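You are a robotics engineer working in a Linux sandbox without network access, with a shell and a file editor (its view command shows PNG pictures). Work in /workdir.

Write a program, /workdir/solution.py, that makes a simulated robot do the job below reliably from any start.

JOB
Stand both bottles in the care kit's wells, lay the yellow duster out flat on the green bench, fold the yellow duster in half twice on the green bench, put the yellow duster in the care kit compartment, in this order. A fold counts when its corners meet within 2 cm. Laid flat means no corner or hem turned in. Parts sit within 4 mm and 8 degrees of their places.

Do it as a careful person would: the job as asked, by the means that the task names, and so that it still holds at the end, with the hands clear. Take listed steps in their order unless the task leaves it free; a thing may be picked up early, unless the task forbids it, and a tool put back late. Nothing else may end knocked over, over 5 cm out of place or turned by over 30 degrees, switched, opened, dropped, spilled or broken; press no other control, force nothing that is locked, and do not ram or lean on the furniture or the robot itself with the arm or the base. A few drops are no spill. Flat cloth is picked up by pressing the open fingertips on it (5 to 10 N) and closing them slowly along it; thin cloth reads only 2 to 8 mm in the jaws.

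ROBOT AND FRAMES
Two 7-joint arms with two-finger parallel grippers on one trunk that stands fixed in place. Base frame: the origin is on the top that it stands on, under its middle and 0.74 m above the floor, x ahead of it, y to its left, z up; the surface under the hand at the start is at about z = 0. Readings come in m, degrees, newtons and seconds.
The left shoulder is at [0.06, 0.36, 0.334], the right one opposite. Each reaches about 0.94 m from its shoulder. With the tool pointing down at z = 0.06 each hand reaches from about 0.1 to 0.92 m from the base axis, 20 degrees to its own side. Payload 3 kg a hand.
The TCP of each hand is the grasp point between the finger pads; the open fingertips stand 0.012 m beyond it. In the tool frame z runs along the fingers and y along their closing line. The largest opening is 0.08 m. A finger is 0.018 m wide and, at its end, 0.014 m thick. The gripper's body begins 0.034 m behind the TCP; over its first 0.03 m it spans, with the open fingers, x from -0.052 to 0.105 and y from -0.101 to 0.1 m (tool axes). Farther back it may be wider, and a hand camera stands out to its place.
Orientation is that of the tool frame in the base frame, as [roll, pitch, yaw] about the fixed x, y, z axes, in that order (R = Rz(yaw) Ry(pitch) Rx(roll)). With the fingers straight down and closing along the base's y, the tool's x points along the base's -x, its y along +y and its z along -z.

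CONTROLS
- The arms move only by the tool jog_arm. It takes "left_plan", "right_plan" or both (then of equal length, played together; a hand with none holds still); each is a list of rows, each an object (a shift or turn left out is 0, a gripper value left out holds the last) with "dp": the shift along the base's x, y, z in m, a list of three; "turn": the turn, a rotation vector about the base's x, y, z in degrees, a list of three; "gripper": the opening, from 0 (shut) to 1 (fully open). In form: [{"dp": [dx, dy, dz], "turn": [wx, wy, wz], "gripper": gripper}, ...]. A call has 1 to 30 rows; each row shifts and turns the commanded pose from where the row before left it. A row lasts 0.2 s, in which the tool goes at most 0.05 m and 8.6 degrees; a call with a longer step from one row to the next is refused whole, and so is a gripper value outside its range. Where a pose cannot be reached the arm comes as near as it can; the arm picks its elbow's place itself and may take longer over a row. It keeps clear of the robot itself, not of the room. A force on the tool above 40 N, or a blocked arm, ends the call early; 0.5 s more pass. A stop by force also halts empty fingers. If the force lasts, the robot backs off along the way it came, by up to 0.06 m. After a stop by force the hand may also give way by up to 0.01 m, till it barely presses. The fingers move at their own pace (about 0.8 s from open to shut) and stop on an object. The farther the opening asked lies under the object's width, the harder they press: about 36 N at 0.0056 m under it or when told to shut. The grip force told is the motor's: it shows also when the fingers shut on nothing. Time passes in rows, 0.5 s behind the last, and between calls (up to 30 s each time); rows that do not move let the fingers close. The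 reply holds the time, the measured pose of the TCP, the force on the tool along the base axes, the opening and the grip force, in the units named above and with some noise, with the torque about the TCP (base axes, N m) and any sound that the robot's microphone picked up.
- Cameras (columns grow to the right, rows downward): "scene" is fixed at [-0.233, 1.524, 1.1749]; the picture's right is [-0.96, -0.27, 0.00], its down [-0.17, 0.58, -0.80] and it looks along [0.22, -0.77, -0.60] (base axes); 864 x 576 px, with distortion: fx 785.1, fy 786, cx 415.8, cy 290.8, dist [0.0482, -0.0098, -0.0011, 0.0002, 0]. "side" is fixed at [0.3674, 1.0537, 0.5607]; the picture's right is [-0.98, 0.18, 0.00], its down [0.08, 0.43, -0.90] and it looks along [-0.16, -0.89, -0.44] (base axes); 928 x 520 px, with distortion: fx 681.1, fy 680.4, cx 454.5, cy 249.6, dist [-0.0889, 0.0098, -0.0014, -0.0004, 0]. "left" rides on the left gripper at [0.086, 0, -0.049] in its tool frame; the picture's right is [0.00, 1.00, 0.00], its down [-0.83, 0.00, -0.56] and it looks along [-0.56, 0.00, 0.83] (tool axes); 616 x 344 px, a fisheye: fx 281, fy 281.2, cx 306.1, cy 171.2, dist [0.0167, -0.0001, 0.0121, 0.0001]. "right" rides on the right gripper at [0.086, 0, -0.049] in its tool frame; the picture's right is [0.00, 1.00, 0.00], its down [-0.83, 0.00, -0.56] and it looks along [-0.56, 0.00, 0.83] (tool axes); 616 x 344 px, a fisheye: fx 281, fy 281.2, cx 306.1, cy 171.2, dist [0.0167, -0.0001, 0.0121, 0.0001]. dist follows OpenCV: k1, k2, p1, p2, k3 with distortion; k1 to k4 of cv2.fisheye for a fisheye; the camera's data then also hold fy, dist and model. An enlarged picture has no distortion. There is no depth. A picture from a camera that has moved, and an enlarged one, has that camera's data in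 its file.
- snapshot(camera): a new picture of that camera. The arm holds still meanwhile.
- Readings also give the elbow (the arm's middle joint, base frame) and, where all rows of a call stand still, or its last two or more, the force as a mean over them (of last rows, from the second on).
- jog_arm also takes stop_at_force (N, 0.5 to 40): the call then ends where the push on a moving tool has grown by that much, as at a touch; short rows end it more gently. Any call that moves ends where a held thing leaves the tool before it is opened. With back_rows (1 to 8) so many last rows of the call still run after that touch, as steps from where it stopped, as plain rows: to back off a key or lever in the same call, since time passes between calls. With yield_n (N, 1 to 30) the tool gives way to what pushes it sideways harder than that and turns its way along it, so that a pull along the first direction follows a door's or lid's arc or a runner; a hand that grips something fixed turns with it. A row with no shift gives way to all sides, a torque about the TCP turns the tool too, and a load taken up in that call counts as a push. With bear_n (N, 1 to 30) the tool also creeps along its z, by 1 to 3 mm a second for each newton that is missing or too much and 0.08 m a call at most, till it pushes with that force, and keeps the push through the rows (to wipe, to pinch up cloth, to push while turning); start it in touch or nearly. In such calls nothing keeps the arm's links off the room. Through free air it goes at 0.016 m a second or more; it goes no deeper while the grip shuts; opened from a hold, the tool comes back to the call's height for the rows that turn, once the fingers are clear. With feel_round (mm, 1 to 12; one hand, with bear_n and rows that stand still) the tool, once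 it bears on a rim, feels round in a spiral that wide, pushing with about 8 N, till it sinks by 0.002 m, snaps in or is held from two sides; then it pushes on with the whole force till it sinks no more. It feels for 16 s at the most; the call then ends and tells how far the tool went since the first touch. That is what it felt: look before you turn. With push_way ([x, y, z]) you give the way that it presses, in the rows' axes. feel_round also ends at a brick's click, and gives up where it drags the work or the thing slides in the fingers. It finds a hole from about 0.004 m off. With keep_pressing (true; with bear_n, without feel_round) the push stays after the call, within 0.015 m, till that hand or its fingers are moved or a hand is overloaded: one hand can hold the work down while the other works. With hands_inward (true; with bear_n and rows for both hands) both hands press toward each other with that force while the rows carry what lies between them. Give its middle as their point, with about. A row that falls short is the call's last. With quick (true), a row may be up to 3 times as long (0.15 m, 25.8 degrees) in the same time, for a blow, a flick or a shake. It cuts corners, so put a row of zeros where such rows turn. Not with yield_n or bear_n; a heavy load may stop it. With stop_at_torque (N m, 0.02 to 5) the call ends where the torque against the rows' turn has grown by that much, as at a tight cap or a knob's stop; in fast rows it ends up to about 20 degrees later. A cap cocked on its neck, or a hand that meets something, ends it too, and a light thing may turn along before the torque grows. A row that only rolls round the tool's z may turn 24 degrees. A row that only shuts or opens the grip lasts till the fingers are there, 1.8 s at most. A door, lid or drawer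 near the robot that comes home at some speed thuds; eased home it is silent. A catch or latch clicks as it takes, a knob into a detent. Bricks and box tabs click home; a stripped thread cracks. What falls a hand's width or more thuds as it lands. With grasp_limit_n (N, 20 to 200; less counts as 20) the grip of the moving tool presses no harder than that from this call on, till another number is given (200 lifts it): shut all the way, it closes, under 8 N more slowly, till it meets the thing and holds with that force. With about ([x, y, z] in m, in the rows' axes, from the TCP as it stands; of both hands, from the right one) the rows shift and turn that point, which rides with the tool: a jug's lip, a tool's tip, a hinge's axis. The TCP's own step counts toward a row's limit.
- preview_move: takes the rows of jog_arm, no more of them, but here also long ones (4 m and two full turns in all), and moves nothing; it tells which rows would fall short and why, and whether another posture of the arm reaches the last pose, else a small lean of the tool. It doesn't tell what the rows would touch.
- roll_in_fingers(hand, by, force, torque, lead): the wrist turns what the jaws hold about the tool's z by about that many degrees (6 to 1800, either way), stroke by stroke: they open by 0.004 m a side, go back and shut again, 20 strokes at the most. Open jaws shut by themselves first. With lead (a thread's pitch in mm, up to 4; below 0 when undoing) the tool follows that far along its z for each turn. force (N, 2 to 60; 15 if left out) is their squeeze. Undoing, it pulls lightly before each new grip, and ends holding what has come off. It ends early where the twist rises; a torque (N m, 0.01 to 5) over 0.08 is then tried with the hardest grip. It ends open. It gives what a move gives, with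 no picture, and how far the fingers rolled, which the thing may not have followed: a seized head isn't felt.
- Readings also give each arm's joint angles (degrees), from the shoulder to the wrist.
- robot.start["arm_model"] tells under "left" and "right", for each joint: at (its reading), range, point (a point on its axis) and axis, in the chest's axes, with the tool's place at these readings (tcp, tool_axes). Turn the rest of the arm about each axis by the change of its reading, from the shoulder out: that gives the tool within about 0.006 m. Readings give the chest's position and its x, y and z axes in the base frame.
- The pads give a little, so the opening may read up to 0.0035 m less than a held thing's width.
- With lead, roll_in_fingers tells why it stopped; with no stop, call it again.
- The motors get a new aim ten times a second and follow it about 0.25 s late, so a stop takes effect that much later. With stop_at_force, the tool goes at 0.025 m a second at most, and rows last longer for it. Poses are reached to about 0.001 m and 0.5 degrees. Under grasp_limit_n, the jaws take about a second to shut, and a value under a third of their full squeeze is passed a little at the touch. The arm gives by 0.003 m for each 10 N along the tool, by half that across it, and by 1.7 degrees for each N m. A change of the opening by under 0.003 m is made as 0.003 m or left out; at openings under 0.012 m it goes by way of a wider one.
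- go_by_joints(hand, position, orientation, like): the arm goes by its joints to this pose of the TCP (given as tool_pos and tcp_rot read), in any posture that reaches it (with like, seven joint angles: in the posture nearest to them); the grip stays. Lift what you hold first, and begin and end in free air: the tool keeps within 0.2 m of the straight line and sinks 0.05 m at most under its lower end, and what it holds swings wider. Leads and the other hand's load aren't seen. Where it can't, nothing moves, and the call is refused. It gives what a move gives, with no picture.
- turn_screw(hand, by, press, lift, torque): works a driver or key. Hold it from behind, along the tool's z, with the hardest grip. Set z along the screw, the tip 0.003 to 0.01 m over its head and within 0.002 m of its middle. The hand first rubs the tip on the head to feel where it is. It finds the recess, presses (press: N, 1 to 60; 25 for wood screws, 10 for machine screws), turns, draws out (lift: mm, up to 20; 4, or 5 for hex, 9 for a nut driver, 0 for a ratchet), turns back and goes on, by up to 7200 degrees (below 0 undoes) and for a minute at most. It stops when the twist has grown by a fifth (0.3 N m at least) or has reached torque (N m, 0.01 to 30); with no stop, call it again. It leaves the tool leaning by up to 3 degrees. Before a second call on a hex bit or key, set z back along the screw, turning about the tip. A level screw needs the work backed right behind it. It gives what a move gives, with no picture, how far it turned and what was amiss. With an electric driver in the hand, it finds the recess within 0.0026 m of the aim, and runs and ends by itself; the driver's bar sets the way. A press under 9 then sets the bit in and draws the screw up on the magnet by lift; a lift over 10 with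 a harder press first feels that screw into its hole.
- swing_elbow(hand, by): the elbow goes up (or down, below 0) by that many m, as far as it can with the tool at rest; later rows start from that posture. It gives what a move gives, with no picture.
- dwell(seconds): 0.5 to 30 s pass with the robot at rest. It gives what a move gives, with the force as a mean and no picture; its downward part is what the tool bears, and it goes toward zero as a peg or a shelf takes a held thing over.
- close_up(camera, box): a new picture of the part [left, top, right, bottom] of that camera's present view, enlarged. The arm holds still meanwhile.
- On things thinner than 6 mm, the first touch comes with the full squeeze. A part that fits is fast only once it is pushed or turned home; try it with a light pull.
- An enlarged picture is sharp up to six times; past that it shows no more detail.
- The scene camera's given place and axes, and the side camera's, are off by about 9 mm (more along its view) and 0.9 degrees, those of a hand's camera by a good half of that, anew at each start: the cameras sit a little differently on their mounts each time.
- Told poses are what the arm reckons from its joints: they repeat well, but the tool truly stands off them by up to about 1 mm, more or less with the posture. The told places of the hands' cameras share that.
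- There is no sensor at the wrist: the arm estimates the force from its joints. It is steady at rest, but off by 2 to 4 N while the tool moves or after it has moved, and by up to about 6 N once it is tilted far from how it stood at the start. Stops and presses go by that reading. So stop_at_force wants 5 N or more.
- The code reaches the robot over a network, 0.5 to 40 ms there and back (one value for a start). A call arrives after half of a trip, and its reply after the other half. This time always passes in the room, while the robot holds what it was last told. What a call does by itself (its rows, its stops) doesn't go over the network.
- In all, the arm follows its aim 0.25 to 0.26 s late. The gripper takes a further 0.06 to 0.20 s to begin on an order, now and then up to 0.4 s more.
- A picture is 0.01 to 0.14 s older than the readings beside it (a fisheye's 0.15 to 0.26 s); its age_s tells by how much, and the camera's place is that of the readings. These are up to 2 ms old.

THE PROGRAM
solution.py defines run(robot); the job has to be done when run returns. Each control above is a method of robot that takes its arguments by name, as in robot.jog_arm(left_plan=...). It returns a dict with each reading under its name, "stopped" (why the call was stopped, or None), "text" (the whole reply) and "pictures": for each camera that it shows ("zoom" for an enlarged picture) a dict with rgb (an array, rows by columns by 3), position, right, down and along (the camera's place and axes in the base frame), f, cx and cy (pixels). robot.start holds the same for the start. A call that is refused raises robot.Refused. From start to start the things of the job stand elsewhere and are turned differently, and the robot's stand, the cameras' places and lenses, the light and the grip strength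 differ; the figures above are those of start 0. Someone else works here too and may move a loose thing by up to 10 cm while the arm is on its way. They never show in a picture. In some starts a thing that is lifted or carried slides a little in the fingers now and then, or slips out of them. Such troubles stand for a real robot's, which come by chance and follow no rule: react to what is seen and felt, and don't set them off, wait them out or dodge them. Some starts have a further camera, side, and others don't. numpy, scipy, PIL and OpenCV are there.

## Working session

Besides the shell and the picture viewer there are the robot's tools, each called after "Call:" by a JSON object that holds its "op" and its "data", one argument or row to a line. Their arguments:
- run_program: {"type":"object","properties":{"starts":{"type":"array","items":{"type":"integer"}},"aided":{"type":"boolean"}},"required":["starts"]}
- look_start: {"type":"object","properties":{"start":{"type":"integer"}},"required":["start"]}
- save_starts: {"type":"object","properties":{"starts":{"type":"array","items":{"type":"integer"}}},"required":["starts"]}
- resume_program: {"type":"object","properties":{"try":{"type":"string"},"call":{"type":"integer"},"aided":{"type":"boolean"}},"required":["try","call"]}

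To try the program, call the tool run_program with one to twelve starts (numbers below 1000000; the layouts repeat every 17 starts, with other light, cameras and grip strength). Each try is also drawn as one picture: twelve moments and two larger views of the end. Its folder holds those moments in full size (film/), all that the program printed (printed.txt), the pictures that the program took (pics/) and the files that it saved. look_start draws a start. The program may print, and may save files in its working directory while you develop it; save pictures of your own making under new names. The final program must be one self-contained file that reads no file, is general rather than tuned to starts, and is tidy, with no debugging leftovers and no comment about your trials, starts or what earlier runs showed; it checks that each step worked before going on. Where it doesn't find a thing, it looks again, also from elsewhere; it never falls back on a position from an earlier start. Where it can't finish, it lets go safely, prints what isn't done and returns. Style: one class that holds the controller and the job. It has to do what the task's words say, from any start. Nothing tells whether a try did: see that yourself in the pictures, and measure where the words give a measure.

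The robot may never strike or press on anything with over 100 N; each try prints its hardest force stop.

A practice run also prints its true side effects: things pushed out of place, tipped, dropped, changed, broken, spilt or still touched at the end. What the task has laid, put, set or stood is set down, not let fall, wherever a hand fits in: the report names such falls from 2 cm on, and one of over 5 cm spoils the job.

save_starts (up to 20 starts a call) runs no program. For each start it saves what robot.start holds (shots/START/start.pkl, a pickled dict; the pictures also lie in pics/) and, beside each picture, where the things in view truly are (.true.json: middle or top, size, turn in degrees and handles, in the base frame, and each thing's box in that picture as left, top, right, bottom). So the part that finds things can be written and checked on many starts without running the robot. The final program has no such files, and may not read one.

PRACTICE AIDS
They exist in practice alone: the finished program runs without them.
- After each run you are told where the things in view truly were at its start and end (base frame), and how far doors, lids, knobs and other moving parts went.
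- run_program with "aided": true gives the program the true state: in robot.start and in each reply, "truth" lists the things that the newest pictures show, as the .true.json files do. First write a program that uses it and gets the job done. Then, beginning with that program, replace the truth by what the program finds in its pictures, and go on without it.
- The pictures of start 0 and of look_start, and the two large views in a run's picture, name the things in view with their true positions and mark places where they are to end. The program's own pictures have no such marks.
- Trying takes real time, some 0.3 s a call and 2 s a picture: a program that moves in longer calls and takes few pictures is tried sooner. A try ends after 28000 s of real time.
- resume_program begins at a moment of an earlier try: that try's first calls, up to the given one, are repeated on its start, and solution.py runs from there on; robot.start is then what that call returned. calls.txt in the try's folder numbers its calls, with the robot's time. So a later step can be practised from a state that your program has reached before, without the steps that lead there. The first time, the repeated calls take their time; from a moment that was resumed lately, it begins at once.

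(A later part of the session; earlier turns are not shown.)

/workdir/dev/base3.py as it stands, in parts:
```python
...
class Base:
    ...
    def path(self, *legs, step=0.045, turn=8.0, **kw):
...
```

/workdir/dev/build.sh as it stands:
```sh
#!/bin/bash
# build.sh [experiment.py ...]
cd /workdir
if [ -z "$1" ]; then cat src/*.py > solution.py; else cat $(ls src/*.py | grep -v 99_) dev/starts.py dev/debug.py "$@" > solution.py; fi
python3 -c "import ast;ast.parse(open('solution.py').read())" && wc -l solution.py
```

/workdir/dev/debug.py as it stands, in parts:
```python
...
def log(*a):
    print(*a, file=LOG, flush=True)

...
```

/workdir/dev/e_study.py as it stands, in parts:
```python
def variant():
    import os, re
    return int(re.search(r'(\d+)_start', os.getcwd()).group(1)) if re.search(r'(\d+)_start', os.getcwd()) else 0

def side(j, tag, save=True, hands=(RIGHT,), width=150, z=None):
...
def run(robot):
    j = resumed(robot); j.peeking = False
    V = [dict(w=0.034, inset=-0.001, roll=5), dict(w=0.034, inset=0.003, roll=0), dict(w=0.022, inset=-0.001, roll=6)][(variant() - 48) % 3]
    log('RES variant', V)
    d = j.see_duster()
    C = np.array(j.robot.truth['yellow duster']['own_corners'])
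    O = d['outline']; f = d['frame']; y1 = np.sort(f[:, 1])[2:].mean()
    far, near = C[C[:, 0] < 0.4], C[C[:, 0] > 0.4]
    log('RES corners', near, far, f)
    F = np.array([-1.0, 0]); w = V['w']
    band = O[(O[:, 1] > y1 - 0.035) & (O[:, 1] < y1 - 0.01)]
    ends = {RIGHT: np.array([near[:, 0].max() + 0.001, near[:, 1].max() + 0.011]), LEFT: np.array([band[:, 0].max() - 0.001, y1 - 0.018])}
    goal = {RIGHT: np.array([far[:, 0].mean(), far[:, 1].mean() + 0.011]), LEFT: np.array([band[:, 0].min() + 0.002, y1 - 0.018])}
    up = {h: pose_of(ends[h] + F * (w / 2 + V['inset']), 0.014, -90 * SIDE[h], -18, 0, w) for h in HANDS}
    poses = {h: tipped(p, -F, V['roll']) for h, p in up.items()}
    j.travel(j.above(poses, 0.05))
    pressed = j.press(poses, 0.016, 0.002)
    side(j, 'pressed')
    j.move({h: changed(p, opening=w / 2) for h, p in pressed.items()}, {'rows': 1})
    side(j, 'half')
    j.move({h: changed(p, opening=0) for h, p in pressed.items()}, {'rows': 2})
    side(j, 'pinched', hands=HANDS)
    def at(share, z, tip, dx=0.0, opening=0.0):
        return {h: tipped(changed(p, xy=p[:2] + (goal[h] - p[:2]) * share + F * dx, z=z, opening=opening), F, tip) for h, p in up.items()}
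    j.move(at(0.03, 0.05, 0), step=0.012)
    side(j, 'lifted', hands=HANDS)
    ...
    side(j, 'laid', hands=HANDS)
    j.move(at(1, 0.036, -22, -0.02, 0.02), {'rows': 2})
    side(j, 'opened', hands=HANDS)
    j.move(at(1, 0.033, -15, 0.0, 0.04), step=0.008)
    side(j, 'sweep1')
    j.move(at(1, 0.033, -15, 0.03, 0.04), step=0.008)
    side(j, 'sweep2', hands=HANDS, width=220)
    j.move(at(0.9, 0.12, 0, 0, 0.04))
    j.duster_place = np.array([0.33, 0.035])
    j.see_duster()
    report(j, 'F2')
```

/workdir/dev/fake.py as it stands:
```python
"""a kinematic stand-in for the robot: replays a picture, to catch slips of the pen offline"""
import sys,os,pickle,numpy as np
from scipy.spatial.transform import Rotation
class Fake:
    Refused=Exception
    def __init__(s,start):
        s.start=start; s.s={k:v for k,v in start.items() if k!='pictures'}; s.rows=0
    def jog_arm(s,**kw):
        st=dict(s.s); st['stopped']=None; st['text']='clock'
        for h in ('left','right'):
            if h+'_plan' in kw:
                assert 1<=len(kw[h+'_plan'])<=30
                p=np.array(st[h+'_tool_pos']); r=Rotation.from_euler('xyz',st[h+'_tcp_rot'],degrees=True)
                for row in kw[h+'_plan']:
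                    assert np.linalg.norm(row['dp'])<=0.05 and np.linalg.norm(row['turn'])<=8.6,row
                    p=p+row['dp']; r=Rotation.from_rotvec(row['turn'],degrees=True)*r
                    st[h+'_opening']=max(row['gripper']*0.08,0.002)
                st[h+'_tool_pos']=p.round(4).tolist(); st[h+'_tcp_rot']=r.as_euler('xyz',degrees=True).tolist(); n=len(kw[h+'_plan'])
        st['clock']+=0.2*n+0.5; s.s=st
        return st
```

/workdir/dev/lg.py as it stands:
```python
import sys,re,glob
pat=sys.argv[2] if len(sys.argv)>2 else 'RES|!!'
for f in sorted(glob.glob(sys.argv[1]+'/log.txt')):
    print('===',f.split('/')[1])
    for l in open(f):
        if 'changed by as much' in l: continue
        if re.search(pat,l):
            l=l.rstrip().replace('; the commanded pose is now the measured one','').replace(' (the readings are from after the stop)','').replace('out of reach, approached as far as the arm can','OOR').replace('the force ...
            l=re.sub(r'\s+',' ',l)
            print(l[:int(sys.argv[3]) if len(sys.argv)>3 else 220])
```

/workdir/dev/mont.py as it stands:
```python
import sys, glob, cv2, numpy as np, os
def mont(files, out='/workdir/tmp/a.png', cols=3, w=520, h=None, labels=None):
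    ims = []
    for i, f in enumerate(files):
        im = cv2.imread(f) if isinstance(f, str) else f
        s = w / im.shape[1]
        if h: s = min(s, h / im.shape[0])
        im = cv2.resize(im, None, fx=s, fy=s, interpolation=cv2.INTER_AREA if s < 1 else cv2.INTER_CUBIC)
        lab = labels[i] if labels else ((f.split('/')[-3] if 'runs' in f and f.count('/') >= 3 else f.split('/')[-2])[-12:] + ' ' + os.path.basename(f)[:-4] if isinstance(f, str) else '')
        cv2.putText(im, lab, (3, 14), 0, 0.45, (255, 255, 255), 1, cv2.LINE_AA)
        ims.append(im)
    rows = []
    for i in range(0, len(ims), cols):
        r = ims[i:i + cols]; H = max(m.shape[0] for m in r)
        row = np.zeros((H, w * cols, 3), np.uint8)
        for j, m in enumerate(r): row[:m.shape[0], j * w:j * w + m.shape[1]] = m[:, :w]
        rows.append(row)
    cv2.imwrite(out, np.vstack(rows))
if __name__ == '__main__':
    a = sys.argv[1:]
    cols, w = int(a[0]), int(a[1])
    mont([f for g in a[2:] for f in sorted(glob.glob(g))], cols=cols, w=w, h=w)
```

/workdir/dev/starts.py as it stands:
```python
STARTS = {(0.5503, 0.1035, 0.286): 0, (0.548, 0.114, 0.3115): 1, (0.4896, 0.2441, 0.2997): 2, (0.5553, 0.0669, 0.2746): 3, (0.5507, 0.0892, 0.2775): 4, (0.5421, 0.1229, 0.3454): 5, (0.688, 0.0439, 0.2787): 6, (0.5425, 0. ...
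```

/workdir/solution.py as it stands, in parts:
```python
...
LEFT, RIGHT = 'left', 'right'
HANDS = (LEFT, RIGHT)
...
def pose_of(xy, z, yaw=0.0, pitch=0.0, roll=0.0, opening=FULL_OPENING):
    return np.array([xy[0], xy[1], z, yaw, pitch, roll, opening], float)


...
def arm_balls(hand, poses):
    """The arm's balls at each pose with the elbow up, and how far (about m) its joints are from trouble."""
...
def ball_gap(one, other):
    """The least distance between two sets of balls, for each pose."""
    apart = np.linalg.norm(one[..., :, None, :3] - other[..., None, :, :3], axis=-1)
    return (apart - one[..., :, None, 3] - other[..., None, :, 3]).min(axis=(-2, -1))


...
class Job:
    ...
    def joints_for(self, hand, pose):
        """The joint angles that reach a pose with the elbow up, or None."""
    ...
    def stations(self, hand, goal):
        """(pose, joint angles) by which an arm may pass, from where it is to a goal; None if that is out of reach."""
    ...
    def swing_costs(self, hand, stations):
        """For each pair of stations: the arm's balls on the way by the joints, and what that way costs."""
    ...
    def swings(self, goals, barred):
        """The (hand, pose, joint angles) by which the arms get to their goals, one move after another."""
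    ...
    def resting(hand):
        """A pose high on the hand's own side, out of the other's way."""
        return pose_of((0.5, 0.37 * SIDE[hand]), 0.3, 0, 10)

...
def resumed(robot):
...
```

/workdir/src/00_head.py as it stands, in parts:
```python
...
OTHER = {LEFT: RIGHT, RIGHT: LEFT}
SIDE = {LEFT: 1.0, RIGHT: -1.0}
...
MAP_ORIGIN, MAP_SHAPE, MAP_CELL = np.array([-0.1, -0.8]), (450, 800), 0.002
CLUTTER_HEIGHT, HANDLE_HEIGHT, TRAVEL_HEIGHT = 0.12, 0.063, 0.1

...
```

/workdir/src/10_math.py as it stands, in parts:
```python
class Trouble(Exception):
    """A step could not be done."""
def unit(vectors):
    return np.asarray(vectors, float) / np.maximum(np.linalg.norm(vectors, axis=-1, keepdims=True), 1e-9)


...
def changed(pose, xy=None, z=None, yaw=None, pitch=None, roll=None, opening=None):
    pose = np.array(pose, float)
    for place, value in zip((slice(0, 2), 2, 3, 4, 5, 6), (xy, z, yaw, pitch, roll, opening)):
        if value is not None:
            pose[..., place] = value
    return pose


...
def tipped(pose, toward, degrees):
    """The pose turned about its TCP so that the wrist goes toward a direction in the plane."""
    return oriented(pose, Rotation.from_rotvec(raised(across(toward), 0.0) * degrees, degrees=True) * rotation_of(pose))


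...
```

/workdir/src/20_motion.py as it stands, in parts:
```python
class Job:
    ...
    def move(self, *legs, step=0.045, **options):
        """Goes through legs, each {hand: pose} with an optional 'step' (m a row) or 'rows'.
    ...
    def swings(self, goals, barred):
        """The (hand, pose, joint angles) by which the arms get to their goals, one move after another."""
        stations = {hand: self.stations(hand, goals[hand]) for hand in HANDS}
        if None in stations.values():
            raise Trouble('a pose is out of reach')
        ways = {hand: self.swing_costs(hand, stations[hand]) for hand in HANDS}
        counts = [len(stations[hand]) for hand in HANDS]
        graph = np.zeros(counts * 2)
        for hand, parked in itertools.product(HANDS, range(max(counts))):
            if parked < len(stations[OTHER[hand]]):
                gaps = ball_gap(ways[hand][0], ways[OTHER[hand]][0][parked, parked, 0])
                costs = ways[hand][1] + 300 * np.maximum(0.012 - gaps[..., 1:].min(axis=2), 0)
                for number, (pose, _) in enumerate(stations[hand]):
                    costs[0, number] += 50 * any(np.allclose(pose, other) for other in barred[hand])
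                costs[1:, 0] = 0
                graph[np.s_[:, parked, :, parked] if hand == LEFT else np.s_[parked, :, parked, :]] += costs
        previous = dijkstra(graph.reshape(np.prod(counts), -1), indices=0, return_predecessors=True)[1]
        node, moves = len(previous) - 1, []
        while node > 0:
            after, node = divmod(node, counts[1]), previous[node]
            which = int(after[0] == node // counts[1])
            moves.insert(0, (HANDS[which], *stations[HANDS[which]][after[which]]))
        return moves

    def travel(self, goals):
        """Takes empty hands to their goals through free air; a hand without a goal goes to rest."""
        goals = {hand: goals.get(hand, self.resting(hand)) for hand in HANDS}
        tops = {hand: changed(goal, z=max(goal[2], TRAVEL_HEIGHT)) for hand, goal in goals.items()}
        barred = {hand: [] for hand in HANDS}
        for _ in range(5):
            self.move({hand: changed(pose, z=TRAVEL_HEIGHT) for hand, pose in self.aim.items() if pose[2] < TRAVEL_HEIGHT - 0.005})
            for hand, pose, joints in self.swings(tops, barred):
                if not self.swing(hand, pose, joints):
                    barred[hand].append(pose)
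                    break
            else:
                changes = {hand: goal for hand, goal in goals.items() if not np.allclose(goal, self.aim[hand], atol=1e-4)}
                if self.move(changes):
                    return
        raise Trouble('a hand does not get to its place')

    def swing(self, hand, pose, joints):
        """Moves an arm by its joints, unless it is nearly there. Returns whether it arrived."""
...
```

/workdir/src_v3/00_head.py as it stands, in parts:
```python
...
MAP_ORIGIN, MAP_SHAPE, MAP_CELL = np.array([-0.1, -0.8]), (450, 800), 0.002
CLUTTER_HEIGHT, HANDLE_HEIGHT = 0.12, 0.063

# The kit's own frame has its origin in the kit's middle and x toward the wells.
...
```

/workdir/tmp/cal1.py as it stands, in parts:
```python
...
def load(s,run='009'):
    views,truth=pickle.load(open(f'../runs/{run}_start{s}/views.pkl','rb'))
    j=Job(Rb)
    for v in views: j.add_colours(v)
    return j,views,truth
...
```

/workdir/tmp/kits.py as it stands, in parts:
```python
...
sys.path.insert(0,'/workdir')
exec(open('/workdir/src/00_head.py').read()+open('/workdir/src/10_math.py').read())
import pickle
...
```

Call:
{"op": "resume_program", "data": {
  "try": "022_start13",
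  "call": 202,
  "aided": false
}}

```text
start 13: the program ran to its end; ended at 391 s after 18 calls; force stops 0; side effects: none; picture: runs/049_start13/film.png
truly, at the start (base frame, m): wooden care kit middle [0.302, -0.543, 0.015], turned -167.0 degrees; white polish bottle middle [0.425, -0.246, 0.057], turned 151.0 degrees; yellow oil bottle middle [0.258, -0.317, 0.049], turned -66.0 degrees; yellow duster middle [0.426, 0.201, 0.023], its own corners [[0.376, 0.192, 0.001], [0.466, 0.11, 0.001], [0.397, 0.157, 0.022], [0.382, 0.324, 0.001]], 18% lying open; green bench top [0.338, -0.09, 0.0], turned 90.0 degrees; care kit compartment top [0.333, -0.536, 0.005], turned -167.0 degrees; hand brush middle [0.67, -0.11, 0.039], turned -86.0 degrees; small enamel tin middle [0.675, 0.3, 0.036], turned -120.0 degrees; wood stain tin middle [0.66, 0.41, 0.059], turned -80.0 degrees
truly, at the end (base frame, m): wooden care kit middle [0.304, -0.544, 0.015], turned -167.0 degrees; white polish bottle middle [0.217, -0.612, 0.062], turned 151.0 degrees; yellow oil bottle middle [0.196, -0.52, 0.054], turned -76.0 degrees; yellow duster middle [0.4, 0.032, 0.002], its own corners [[0.56, -0.038, 0.001], [0.242, -0.039, 0.001], [0.241, -0.042, 0.005], [0.556, -0.043, 0.001]], 52% lying open; green bench top [0.338, -0.09, 0.0], turned 90.0 degrees; care kit compartment top [0.335, -0.537, 0.005], turned -167.0 degrees; wood stain tin middle [0.66, 0.41, 0.059], turned -80.0 degrees; small enamel tin middle [0.675, 0.3, 0.036], turned -120.0 degrees; hand brush middle [0.67, -0.11, 0.039], turned -86.0 degrees
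```

```bash
cd /workdir; python3 dev/lg.py 'runs/049_start*' 'RES (try|gaps|prev|none)|!!' 330; grep -c refused runs/049*/log.txt
```

```text
=== 049_start13
RES try 0 0.045 False
RES try 0.015 0.06 False
RES try 0.03 0.075 True
RES gaps [ 0.07 0.065 0.06 0.055 0.05 0.045 0.04 0.035 0.03 0.025 0.02 0.015 0.01 0.005 -0. -0.005 -0.01 -0.015 -0.02 -0.025 -0.03 -0.035 -0.04 -0.045 -0.05 -0.055 -0.052 -0.047 -0.042]
RES preview right hand would fall short: row 29 (row 29: the arm would meet the other arm; short by 0.003 m and 0.0 degrees; no clear posture reaches the last pose from here; it does with the tool turned by [15.0, 0.0, 0.0] degrees about the base axes)
RES try 0 0.008 True
RES gaps [ 0.003 -0.002 -0.007 -0.012 -0.017 -0.022 -0.027 -0.032 -0.037 -0.042 -0.047 -0.052 -0.057 -0.062 -0.067 -0.072 -0.067 -0.062 -0.059 -0.064 -0.069 -0.074 -0.079 -0.084 -0.089 -0.094 -0.099 -0.104 -0.099]
RES preview right hand would fall short: row 27, 28, 29 (row 27: the arm would meet the other arm; short by 0.005 m and 0.0 degrees; no clear posture reaches the last pose from here; it does with the tool turned by [11.0, 11.0, 0.0] degrees about the base axes)
RES try 0 0.028 True
RES gaps [ 0.024 0.019 0.015 0.01 0.006 0.002 -0.002 -0.006 -0.009 -0.012 -0.014 -0.016 -0.017 -0.017 -0.017 -0.022 -0.027 -0.032 -0.037 -0.042 -0.046 -0.042 -0.04 -0.043 -0.045 -0.048 -0.05 -0.052 -0.053]
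RES preview right hand would fall short: row 16, 17, 18, 19, 20, 21, 22, 23, 24, 25, 26, 27, 28, 29 (row 16: the arm would meet the other arm; short by 0.005 m and 0.0 degrees; no clear posture reaches the last pose from here; it does with the tool turned by [-11.0, -11.0, 0.0] degrees about the base axes)
2
```

```bash
cd /workdir; cat > tmp/t1.py <<'EOF'
import pickle,time,os,numpy as np
os.chdir('/workdir/tmp')
exec(open('/workdir/solution.py').read())
import sys; sys.path.insert(0,'/workdir/dev')
from fake import Fake
st=pickle.load(open('/workdir/shots/13/start.pkl','rb'))
j=resumed(Fake(st))
print(j.walls)
L,R=pose_of((0.542, 0.097), 0.1, -90, -18), pose_of((0.545, -0.027), 0.1, 90, -18)
j.aim={LEFT:L,RIGHT:j.resting(RIGHT)}
j.state=dict(j.state)
for h in HANDS: j.state[h+'_joint angles']=j.joints_for(h,j.aim[h]).tolist()
S=j.stations(RIGHT,R)
for s in S: print(s)
b,c=j.swing_costs(RIGHT,S); print(c)
g=ball_gap(b,arm_balls(LEFT,L)[0][0]); print(g.min(axis=2)); print(g[0,-1])
print(j.swings({LEFT:L,RIGHT:R},{LEFT:[],RIGHT:[R]}))
EOF
python3 tmp/t1.py
```

```text
(np.float64(0.732), np.float64(-0.68))
(array([ 0.5 , -0.37,  0.3 ,  0.  , 10.  ,  0.  ,  0.08]), array([ -1.223, -10.638,   0.   , 133.719,  -0.225,  66.916,  -1.111]))
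(array([ 0.5 , -0.37,  0.3 ,  0.  , 10.  ,  0.  ,  0.08]), array([ -1.223, -10.638,   0.   , 133.719,  -0.225,  66.916,  -1.111]))
(array([ 0.5 , -0.37,  0.36,  0.  , 10.  ,  0.  ,  0.08]), array([ -1.217, -13.709,   0.   , 127.768,  -0.212,  75.937,  -1.142]))
(array([  0.545,  -0.027,   0.24 ,  90.   , -18.   ,   0.   ,   0.08 ]), array([ 31.877,   9.526,   0.   , 123.477,  24.192,  39.825, -75.848]))
(array([ 0.522, -0.199,  0.3  , 45.   ,  0.   ,  0.   ,  0.08 ]), array([ 19.244,  -7.695,   0.   , 132.431,   0.005,  55.263, -25.752]))
(array([ 0.5 , -0.37,  0.3 , 90.  ,  0.  ,  0.  ,  0.08]), array([ -1.296, -16.283,   0.   , 141.375,   0.007,  54.906, -91.293]))
(array([  0.545,  -0.027,   0.1  ,  90.   , -18.   ,   0.   ,   0.08 ]), array([ 33.966,  25.536,   0.   , 123.538,  36.956,  25.234, -88.921]))
[[0.01  0.01  1.15  2.246 1.411 2.503 2.464]
 [0.01  0.01  1.15  2.246 1.411 2.503 2.464]
 [1.15  1.15  0.01  2.245 1.41  2.503 2.463]
 [2.246 2.246 2.245 0.01  1.835 1.553 1.267]
 [1.411 1.411 1.41  1.835 0.01  2.092 2.053]
 [2.503 2.503 2.503 1.553 2.092 0.01  1.697]
 [2.464 2.464 2.463 1.267 2.053 1.697 0.01 ]]
[[0.345 0.345 0.345 0.084 0.194 0.345 0.045]
 [0.345 0.345 0.345 0.084 0.194 0.345 0.045]
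 [0.345 0.345 0.357 0.084 0.194 0.355 0.045]
 [0.084 0.084 0.084 0.084 0.084 0.084 0.044]
 [0.194 0.194 0.194 0.084 0.194 0.194 0.045]
 [0.345 0.345 0.355 0.084 0.194 0.387 0.045]
 [0.045 0.045 0.045 0.044 0.045 0.045 0.045]]
[0.345 0.322 0.299 0.276 0.255 0.234 0.215 0.196 0.178 0.157 0.137 0.115 0.089 0.065 0.045]
[('right', array([ 0.5 , -0.37,  0.3 ,  0.  , 10.  ,  0.  ,  0.08]), array([ -1.223, -10.638,   0.   , 133.719,  -0.225,  66.916,  -1.111])), ('right', array([  0.545,  -0.027,   0.1  ,  90.   , -18.   ,   0.   ,   0.08 ]), array([ 33.966,  25.536,   0.   , 123.538,  36.956,  25.234, -88.921])), ('left', array([  0.542,   0.097,   0.1  , -90.   , -18.   ,   0.   ,   0.08 ]), array([ 28.058,  21.251,   0.   , 130.192,  39.828,  25.211, -97.767]))]
```

```bash
cd /workdir; python3 - <<'EOF'
p='src/20_motion.py'; s=open(p).read()
s=s.replace('''                gaps = ball_gap(ways[hand][0], ways[OTHER[hand]][0][parked, parked, 0])
''','''                moving, standing = ways[hand][0], ways[OTHER[hand]][0][parked, parked, 0]
                tips = np.linalg.norm(moving[..., :2, :3].mean(axis=-2) - standing[:2, :3].mean(axis=0), axis=-1)
                gaps = np.minimum(ball_gap(moving, standing), tips - SWING_DISTANCE)
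''')
s=s.replace('''                for number, (pose, _) in enumerate(stations[hand]):
                    costs[0, number] += 50 * any(np.allclose(pose, other) for other in barred[hand])
''','''                poses = np.array([station[0][:6] for station in stations[hand]])
                for ends in barred[hand]:
                    costs += 50 * np.outer(*(np.abs(poses - end[:6]).max(axis=1) < 0.01 for end in ends))
''')
s=s.replace('''        tops = {hand: changed(goal, z=max(goal[2], TRAVEL_HEIGHT)) for hand, goal in goals.items()}
''','')
s=s.replace('''            self.move({hand: changed(pose, z=TRAVEL_HEIGHT) for hand, pose in self.aim.items() if pose[2] < TRAVEL_HEIGHT - 0.005})
            for hand, pose, joints in self.swings(tops, barred):
                if not self.swing(hand, pose, joints):
                    barred[hand].append(pose)
                    break
            else:
                changes = {hand: goal for hand, goal in goals.items() if not np.allclose(goal, self.aim[hand], atol=1e-4)}
                if self.move(changes):
                    return
        raise Trouble('a hand does not get to its place')
''','''            self.shift(self.parted(self.aim))
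            for hand, pose, joints in self.swings(self.parted(goals), barred):
                begin = self.aim[hand]
                if not self.swing(hand, pose, joints):
                    barred[hand].append((begin, pose))
                    break
            else:
                if self.shift(goals):
                    return
        raise Trouble('a hand does not get to its place')

    def shift(self, poses):
        """Moves those hands that aren't at these poses yet."""
        return self.move({hand: pose for hand, pose in poses.items() if not np.allclose(pose, self.aim[hand], atol=1e-3)})

    @staticmethod
    def parted(poses):
        """The poses of both hands raised and drawn apart as far as a move by the joints wants."""
        line = poses[LEFT][:3] - poses[RIGHT][:3]
        away = unit(line[:2]) * max(SWING_DISTANCE + 0.03 - np.linalg.norm(line), 0) / 2
        return {hand: changed(pose, pose[:2] + SIDE[hand] * away, max(pose[2], TRAVEL_HEIGHT)) for hand, pose in poses.items()}
''')
open(p,'w').write(s)
s=open('src/00_head.py').read().replace("CLUTTER_HEIGHT, HANDLE_HEIGHT, TRAVEL_HEIGHT = 0.12, 0.063, 0.1","CLUTTER_HEIGHT, HANDLE_HEIGHT = 0.12, 0.063\nTRAVEL_HEIGHT, SWING_DISTANCE = 0.1, 0.15"); open('src/00_head.py','w').write(s)
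s=open('dev/e_study.py').read().replace("(variant() - 48)","(variant() - 50)"); open('dev/e_study.py','w').write(s)
EOF
dev/build.sh dev/state.py dev/e_study.py; rm tmp/a.png
```

```text
1598 solution.py
```

Call:
{"op": "resume_program", "data": {
  "try": "022_start13",
  "call": 202,
  "aided": true
}}

```text
start 13: the program ran to its end; ended at 413 s after 44 calls; force stops 0; side effects: none; picture: runs/050_start13/film.png
truly, at the start (base frame, m): wooden care kit middle [0.302, -0.543, 0.015], turned -167.0 degrees; white polish bottle middle [0.425, -0.246, 0.057], turned 151.0 degrees; yellow oil bottle middle [0.258, -0.317, 0.049], turned -66.0 degrees; yellow duster middle [0.426, 0.201, 0.023], its own corners [[0.376, 0.192, 0.001], [0.466, 0.11, 0.001], [0.397, 0.157, 0.022], [0.382, 0.324, 0.001]], 18% lying open; green bench top [0.338, -0.09, 0.0], turned 90.0 degrees; care kit compartment top [0.333, -0.536, 0.005], turned -167.0 degrees; hand brush middle [0.67, -0.11, 0.039], turned -86.0 degrees; small enamel tin middle [0.675, 0.3, 0.036], turned -120.0 degrees; wood stain tin middle [0.66, 0.41, 0.059], turned -80.0 degrees
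truly, at the end (base frame, m): wooden care kit middle [0.304, -0.544, 0.015], turned -167.0 degrees; white polish bottle middle [0.217, -0.612, 0.062], turned 151.0 degrees; yellow oil bottle middle [0.196, -0.52, 0.054], turned -76.0 degrees; yellow duster middle [0.314, 0.03, 0.007], its own corners [[0.329, -0.001, 0.026], [0.249, -0.043, 0.001], [0.259, -0.058, 0.001], [0.228, -0.039, 0.013]], 28% lying open; green bench top [0.338, -0.09, 0.0], turned 90.0 degrees; care kit compartment top [0.335, -0.537, 0.005], turned -167.0 degrees; hand brush middle [0.67, -0.11, 0.039], turned -86.0 degrees
```

```bash
cd /workdir; python3 dev/lg.py 'runs/050_start*' 'RES|!!|touch' 200; python3 dev/mont.py 5 330 'runs/050_start13/[gn]*.jpg'
```

```text
=== 050_start13
RES variant {'w': 0.034, 'inset': -0.001, 'roll': 5}
RES corners [[ 0.56 -0.038 0.001]
touch {'left': np.float64(0.003), 'right': np.float64(0.0033)}
RES side pressed [[15, -11, 1], [-303, -12, 1], [-304, -15, 5], [11, -16, 1]] 319 [ 0.545 -0.027 0.017] [0.034, 0.0343] 41
RES side half [[9, -10, 0], [-299, -15, 1], [-296, -22, 5], [6, -5, 2]] 308 [ 0.545 -0.027 0.016] [0.0166, 0.017] 53
RES side pinched [[7, -11, 0], [-297, -14, 1], [-289, -25, 3], [0, -3, 2]] 304 [ 0.545 -0.027 0.017] [0.0035, 0.0035] 74
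RES side lifted [[26, -5, 18], [-286, -13, 1], [-276, -28, 3], [1, -2, 36]] 313 [ 0.535 -0.028 0.05 ] [0.0023, 0.0018] 85
RES side laid [[60, 23, 26], [-20, -13, 1], [-10, -27, 3], [-5, -3, 23]] 91 [ 0.269 -0.029 0.036] [0.0023, 0.0018] 113
RES side opened [[68, 25, 25], [-12, -11, 1], [-3, -26, 1], [-9, -1, 16]] 91 [ 0.261 -0.03 0.036] [0.0202, 0.0198] 124
RES side sweep1 [[89, 28, 25], [9, -13, 1], [19, -28, 1], [-10, -10, 13]] 107 [ 0.24 -0.03 0.033] [0.0403, 0.0398] 141
RES side sweep2 [[118, 28, 26], [38, -13, 1], [48, -28, 1], [18, -10, 12]] 108 [ 0.211 -0.03 0.033] [0.0403, 0.0398] 153
 !! None ["left hand OOR: row 1 (row 1: the arm would meet the robot's body; short by 0.02 m and 0.0 degrees)"] q=[-72.4, 17.1, 101.9, 173.7, -36.3, 1.5, -25.0] [37.2, -2.8, 26.4, 162.9, 70.1, 9.7, -9
RES RESULT F2 d01 d23 d12 d30 d02 d13 [ 94. 38. 18. 109. 94. 25.] [0.167 0.174] 0.93
RES note 1 F2 0 0.301 0.28 call 44 rt 173
```

View /workdir/tmp/a.png

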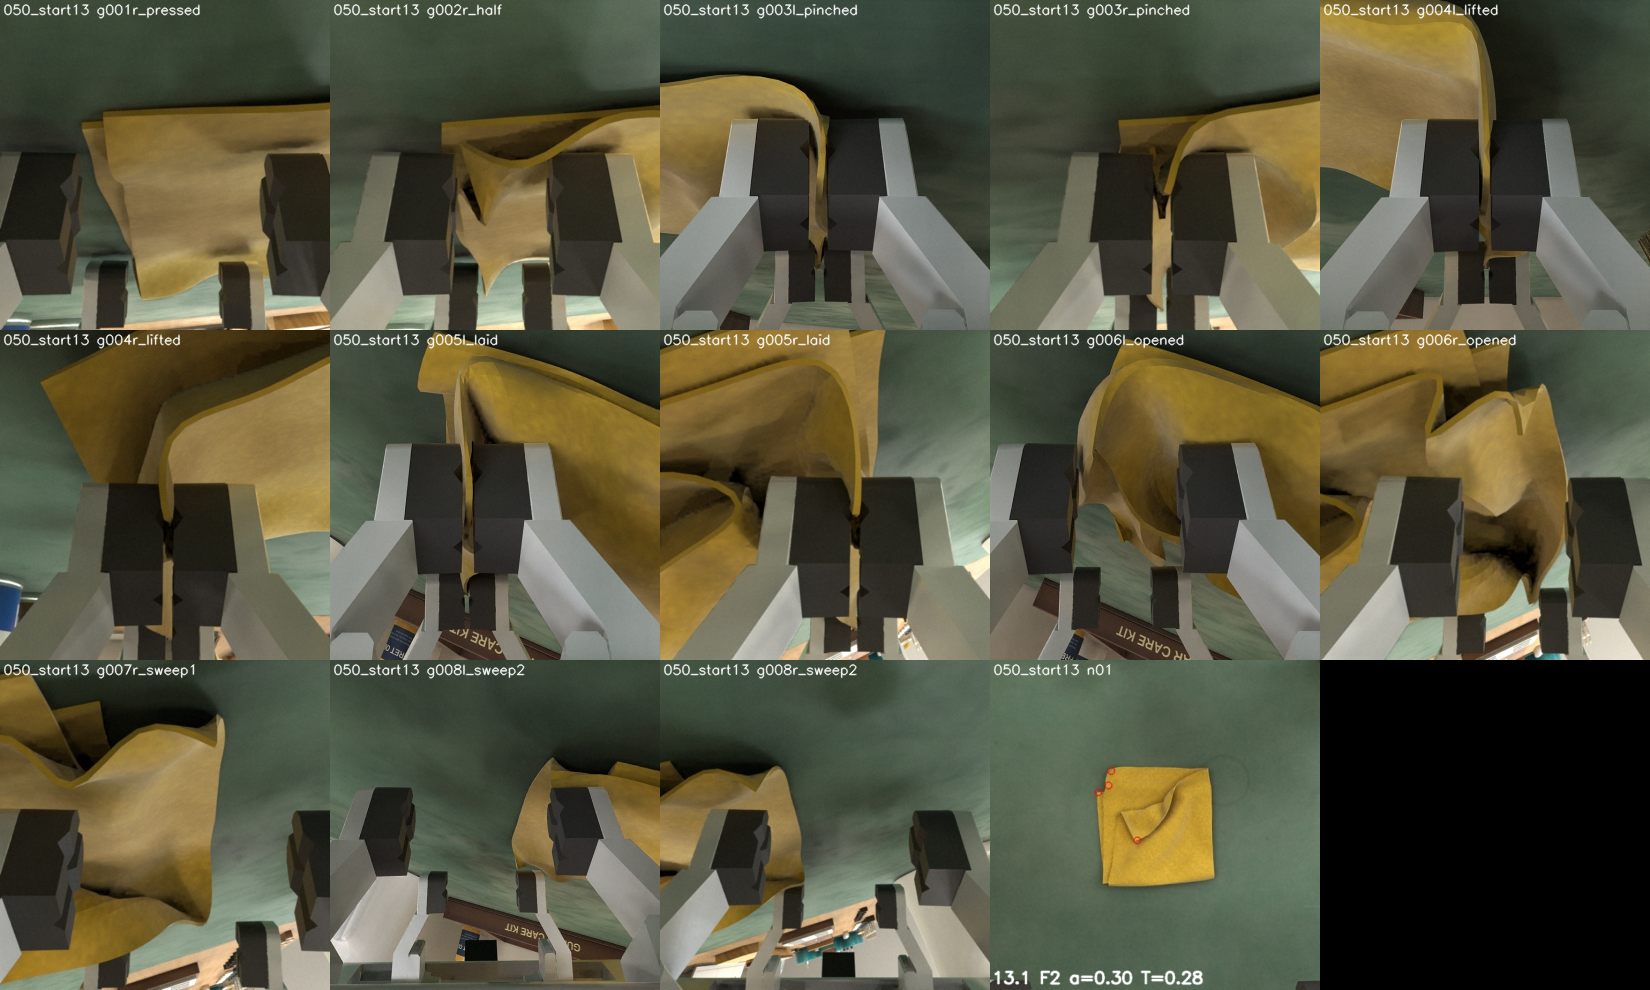

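```bash
cd /workdir; python3 - <<'EOF'
s=open('dev/e_study.py').read()
a=s.index("    V = ["); b=s.index("    log('RES variant'")
s=s[:a]+"    V = [dict(w=0.048, inset=0.008, roll=0), dict(w=0.048, inset=0.003, roll=2), dict(w=0.022, inset=-0.001, roll=6)][(variant() - 51) % 3]\n"+s[b:]
a=s.index("    side(j, 'pressed')"); b=s.index("    j.duster_place")
s=s[:a]+'''    def closing(share):
        return {h: changed(p, xy=p[:2] + F * w / 2 * share, opening=w * (1 - share)) for h, p in pressed.items()}
    j.move(closing(0.25), closing(0.5), {'rows': 1})
    side(j, 'half')
    j.move(closing(0.7), closing(1), {'rows': 2})
    side(j, 'pinched', hands=HANDS)
    up = {h: changed(p, xy=p[:2] + F * w / 2) for h, p in up.items()}
    def at(share, z, tip, dx=0.0, opening=0.0):
        return {h: tipped(changed(p, xy=p[:2] + (goal[h] - p[:2]) * share + F * dx, z=z, opening=opening), F, tip) for h, p in up.items()}
    j.move(at(0.03, 0.05, 0), step=0.012)
    side(j, 'lifted', hands=HANDS)
    j.move(at(0.15, 0.09, 0), at(0.4, 0.11, -15), at(0.7, 0.09, -22), at(1, 0.05, -25, -0.05), at(1, 0.038, -25, -0.048), step=0.025)
    side(j, 'laid', hands=HANDS)
    j.move(at(1, 0.038, -25, -0.036, 0.028), {'rows': 2})
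    side(j, 'opened', hands=HANDS)
    j.move(at(1, 0.035, -20, -0.01, 0.04), step=0.008)
    side(j, 'sweep1', width=220)
    j.move(at(1, 0.033, -20, 0.03, 0.04), step=0.008)
    side(j, 'sweep2', hands=HANDS, width=220)
    j.move(at(0.85, 0.12, -10, 0, 0.04))
'''+s[b:]
open('dev/e_study.py','w').write(s)
EOF
dev/build.sh dev/state.py dev/e_study.py; rm tmp/a.png
```

```text
1600 solution.py
```

Call:
{"op": "resume_program", "data": {
  "try": "022_start13",
  "call": 202,
  "aided": true
}}

```text
start 13: the program ran to its end; ended at 401 s after 42 calls; force stops 0; side effects: none; picture: runs/051_start13/film.png
truly, at the start (base frame, m): wooden care kit middle [0.302, -0.543, 0.015], turned -167.0 degrees; white polish bottle middle [0.425, -0.246, 0.057], turned 151.0 degrees; yellow oil bottle middle [0.258, -0.317, 0.049], turned -66.0 degrees; yellow duster middle [0.426, 0.201, 0.023], its own corners [[0.376, 0.192, 0.001], [0.466, 0.11, 0.001], [0.397, 0.157, 0.022], [0.382, 0.324, 0.001]], 18% lying open; green bench top [0.338, -0.09, 0.0], turned 90.0 degrees; care kit compartment top [0.333, -0.536, 0.005], turned -167.0 degrees; hand brush middle [0.67, -0.11, 0.039], turned -86.0 degrees; small enamel tin middle [0.675, 0.3, 0.036], turned -120.0 degrees; wood stain tin middle [0.66, 0.41, 0.059], turned -80.0 degrees
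truly, at the end (base frame, m): wooden care kit middle [0.304, -0.544, 0.015], turned -167.0 degrees; white polish bottle middle [0.217, -0.612, 0.062], turned 151.0 degrees; yellow oil bottle middle [0.196, -0.52, 0.054], turned -76.0 degrees; yellow duster middle [0.265, 0.035, 0.004], its own corners [[0.242, -0.035, 0.008], [0.207, -0.042, 0.001], [0.207, -0.045, 0.005], [0.241, -0.04, 0.008]], 24% lying open; green bench top [0.338, -0.09, 0.0], turned 90.0 degrees; care kit compartment top [0.335, -0.537, 0.005], turned -167.0 degrees; hand brush middle [0.67, -0.11, 0.039], turned -86.0 degrees
```

```bash
cd /workdir; python3 dev/lg.py 'runs/051_start*' 'RES|!!|touch' 200; python3 dev/mont.py 5 300 'runs/051_start13/[gn]*.jpg'
```

```text
=== 051_start13
RES variant {'w': 0.048, 'inset': 0.008, 'roll': 0}
RES corners [[ 0.56 -0.038 0.001]
touch {'left': np.float64(0.0036), 'right': np.float64(0.0036)}
RES side half [[18, -12, 1], [-273, -13, 1], [-274, -16, 4], [14, -17, 1]] 292 [ 0.517 -0.027 0.017] [0.0232, 0.0237] 40
RES side pinched [[17, -8, 1], [-261, -14, 1], [-263, -16, 4], [16, -12, 2]] 280 [ 0.506 -0.028 0.017] [0.0021, 0.0057] 53
RES side lifted [[2, -8, 16], [-251, -14, 1], [-253, -17, 4], [9, -9, 19]] 263 [ 0.496 -0.027 0.05 ] [0.0021, 0.0055] 64
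RES side laid [[-2, -7, 8], [-44, -12, 1], [-46, -15, 4], [1, -9, 8]] 48 [ 0.289 -0.03 0.038] [0.0021, 0.0053] 88
RES side opened [[18, -6, 8], [-33, -12, 1], [-35, -15, 4], [23, -8, 8]] 59 [ 0.278 -0.03 0.037] [0.0281, 0.0283] 101
RES side sweep1 [[28, -6, 7], [-18, -14, 1], [-19, -16, 4], [29, -8, 8]] 49 [ 0.252 -0.03 0.034] [0.04, 0.0403] 112
RES side sweep2 [[29, -5, 5], [-3, -12, 1], [-5, -15, 3], [30, -8, 6]] 36 [ 0.211 -0.03 0.032] [0.04, 0.0403] 128
RES RESULT F2 d01 d23 d12 d30 d02 d13 [36. 34. 5. 5. 37. 35.] [0.144 0.162] 0.97
RES note 1 F2 0 0.253 0.24 call 42 rt 144
```

View /workdir/tmp/a.png

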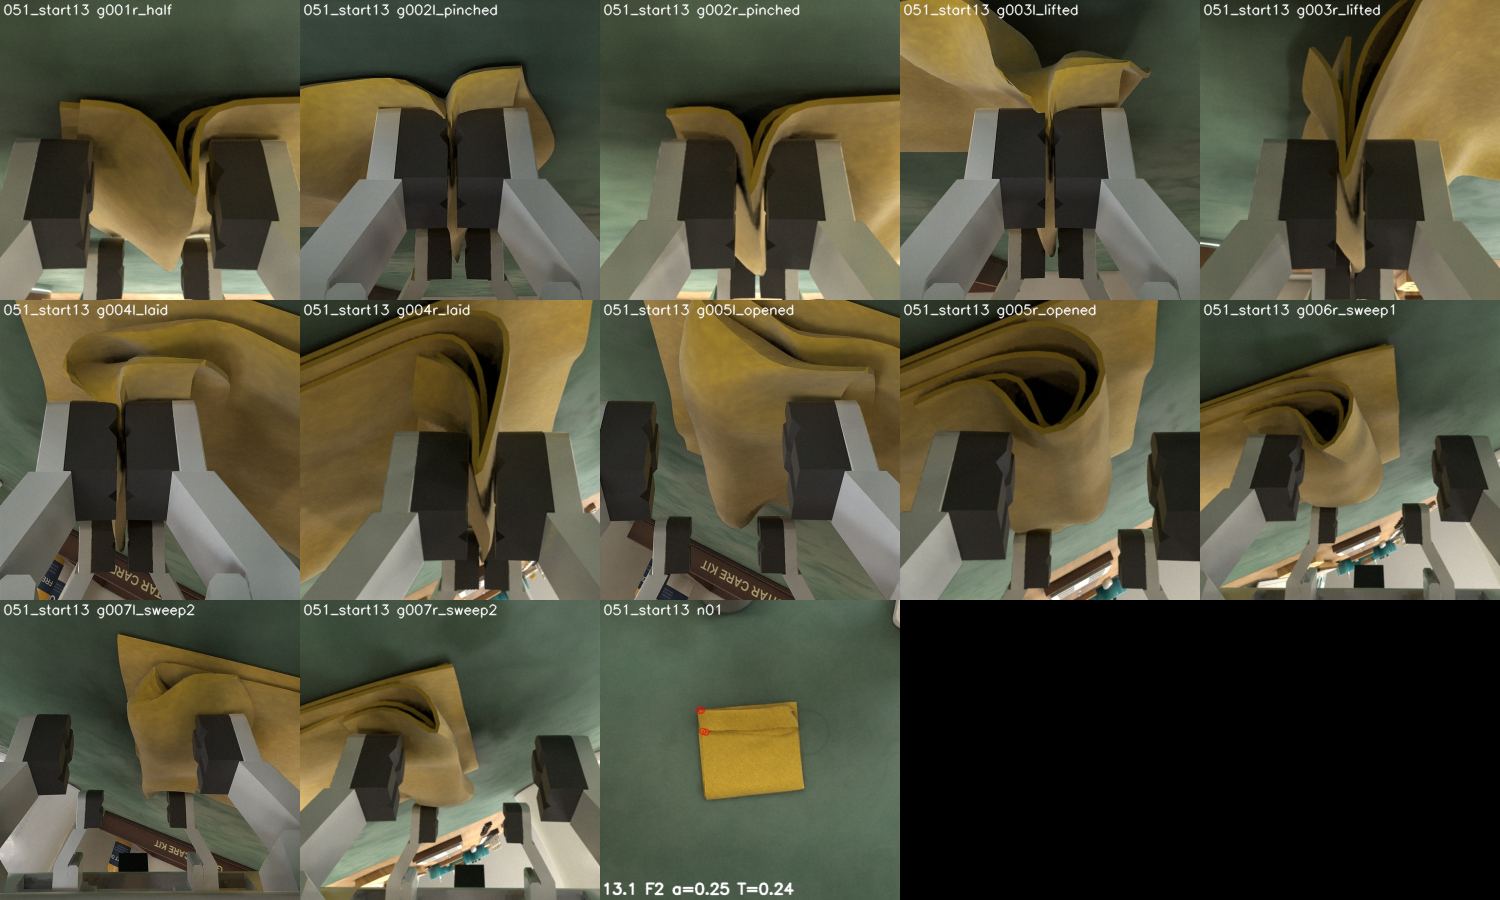

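```bash
cd /workdir; python3 - <<'EOF'
s=open('dev/e_study.py').read()
s=s.replace("[(variant() - 51) % 3]","[0]")
a=s.index("    j.move(closing(0.25)"); b=s.index("    j.duster_place")
s=s[:a]+'''    j.move(closing(0.25), closing(0.5), closing(0.7), closing(1), {'rows': 2})
    up = {h: changed(p, xy=p[:2] + F * w / 2) for h, p in up.items()}
    def at(dx, z, tip, opening=0.0):
        return {h: tipped(changed(p, xy=goal[h] + F * dx, z=z, opening=opening), F, tip) for h, p in up.items()}
    j.move(at(-0.255, 0.05, 0), step=0.012)
    j.move(at(-0.22, 0.09, 0), at(-0.16, 0.11, -15), at(-0.11, 0.085, -22), at(-0.08, 0.055, -25), at(-0.076, 0.045, -25), step=0.025)
    side(j, 'laid', width=200)
    j.move(at(-0.07, 0.045, -25, 0.018), at(-0.062, 0.043, -20, 0.03), {'rows': 1})
    side(j, 'opened', width=200)
    j.move(at(-0.045, 0.036, -8, 0.06), step=0.006)
    side(j, 'sweep0', width=220)
    j.move(at(-0.025, 0.036, -8, 0.06), step=0.006)
    side(j, 'sweep1', width=220)
    j.move(at(0.0, 0.035, -8, 0.06), step=0.006)
    side(j, 'sweep2', width=220)
    j.move(at(0.02, 0.034, -8, 0.06), step=0.006)
    side(j, 'sweep3', hands=HANDS, width=220)
    j.move(at(-0.02, 0.07, -8, 0.04), at(-0.06, 0.08, -8, 0.02))
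    C = side(j, 'up', hands=HANDS, width=220, z=0.01)
    tipx = max(C[0, 0], C[3, 0])
    if tipx - C[1, 0] > 0.012:
        def spread(opening, lift):
            roll = np.degrees(np.arcsin(lift / (opening + 0.014)))
            return {h: tipped(changed(p, xy=(tipx + 0.009 - opening / 2 - 0.012 * np.sin(np.radians(roll)) * -1, goal[h][1] + 0.006 * -SIDE[h]), z=0.0135 + 0.0085 + (opening / 2 + 0.014) * np.sin(np.radians(roll)), opening=opening), F, -roll) for h, p in up.items()}
        first = spread(0.016, 0.006)
        j.move({h: changed(p, z=p[2] + 0.03) for h, p in first.items()}, {'rows': 2}, {**first, 'step': 0.008}, {h: changed(p, z=p[2] - 0.0015) for h, p in first.items()})
        side(j, 'anchor', width=200)
        for part in ((0.026, 0.036, 0.046), (0.056, 0.068, 0.08)):
            j.move(*({h: changed(p, z=p[2] - 0.0015) for h, p in spread(o, 0.007).items()} for o in part), {'rows': 1})
            side(j, 'wipe', width=240)
        j.move({h: changed(j.aim[h], z=0.1) for h in HANDS})
'''+s[b:]
open('dev/e_study.py','w').write(s)
EOF
dev/build.sh dev/state.py dev/e_study.py; rm tmp/a.png
```

```text
1613 solution.py
```

Call:
{"op": "resume_program", "data": {
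  "try": "022_start13",
  "call": 202,
  "aided": true
}}

```text
start 13: the program ran to its end; ended at 409 s after 49 calls; force stops 0; side effects: none; picture: runs/052_start13/film.png
truly, at the start (base frame, m): wooden care kit middle [0.302, -0.543, 0.015], turned -167.0 degrees; white polish bottle middle [0.425, -0.246, 0.057], turned 151.0 degrees; yellow oil bottle middle [0.258, -0.317, 0.049], turned -66.0 degrees; yellow duster middle [0.426, 0.201, 0.023], its own corners [[0.376, 0.192, 0.001], [0.466, 0.11, 0.001], [0.397, 0.157, 0.022], [0.382, 0.324, 0.001]], 18% lying open; green bench top [0.338, -0.09, 0.0], turned 90.0 degrees; care kit compartment top [0.333, -0.536, 0.005], turned -167.0 degrees; hand brush middle [0.67, -0.11, 0.039], turned -86.0 degrees; small enamel tin middle [0.675, 0.3, 0.036], turned -120.0 degrees; wood stain tin middle [0.66, 0.41, 0.059], turned -80.0 degrees
truly, at the end (base frame, m): wooden care kit middle [0.304, -0.544, 0.015], turned -167.0 degrees; white polish bottle middle [0.217, -0.612, 0.062], turned 151.0 degrees; yellow oil bottle middle [0.196, -0.52, 0.054], turned -76.0 degrees; yellow duster middle [0.315, 0.031, 0.003], its own corners [[0.315, -0.04, 0.008], [0.25, -0.052, 0.001], [0.249, -0.055, 0.004], [0.308, -0.045, 0.01]], 27% lying open; green bench top [0.338, -0.09, 0.0], turned 90.0 degrees; care kit compartment top [0.335, -0.537, 0.005], turned -167.0 degrees; hand brush middle [0.67, -0.11, 0.039], turned -86.0 degrees
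```

```bash
cd /workdir; python3 dev/lg.py 'runs/052_start*' 'RES (side|RES)|!!' 200; python3 dev/mont.py 5 300 'runs/052_start13/[gn]*.jpg'
```

```text
=== 052_start13
RES side laid [[-1, -8, 13], [-77, -16, 1], [-78, -19, 4], [-1, -8, 14]] 78 [ 0.317 -0.029 0.044] [0.0021, 0.0037] 64
RES side opened [[5, -8, 8], [-63, -16, 1], [-64, -19, 4], [3, -14, 8]] 70 [ 0.303 -0.029 0.042] [0.0299, 0.0297] 74
RES side sweep0 [[20, -7, 8], [-46, -15, 1], [-47, -18, 4], [13, -12, 10]] 68 [ 0.286 -0.03 0.036] [0.06, 0.0598] 82
RES side sweep1 [[40, -8, 8], [-26, -16, 1], [-27, -19, 4], [33, -13, 10]] 68 [ 0.266 -0.029 0.036] [0.06, 0.0598] 85
RES side sweep2 [[66, -8, 8], [-1, -16, 1], [-2, -19, 4], [58, -13, 10]] 69 [ 0.241 -0.029 0.034] [0.06, 0.0598] 93
RES side sweep3 [[88, -6, 9], [20, -16, 1], [19, -19, 4], [83, -8, 11]] 70 [ 0.22 -0.029 0.033] [0.06, 0.0598] 103
RES side up [[6, -7, 8], [-61, -15, 1], [-62, -18, 4], [-2, -12, 10]] 69 [ 0.301 -0.03 0.079] [0.02, 0.0198] 111
RES side anchor [[-3, -13, 8], [-70, -22, 1], [-71, -24, 4], [-11, -19, 10]] 69 [ 0.31 -0.024 0.024] [0.0161, 0.0156] 120
RES side wipe [[17, -14, 8], [-48, -25, 1], [-49, -28, 4], [10, -19, 9]] 68 [ 0.294 -0.024 0.024] [0.046, 0.0458] 131
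RES side wipe [[38, -16, 8], [-27, -28, 1], [-28, -31, 4], [31, -21, 10]] 68 [ 0.277 -0.024 0.024] [0.08, 0.0798] 140
RES RESULT F2 d01 d23 d12 d30 d02 d13 [66. 60. 4. 9. 68. 59.] [0.161 0.163] 0.97
```

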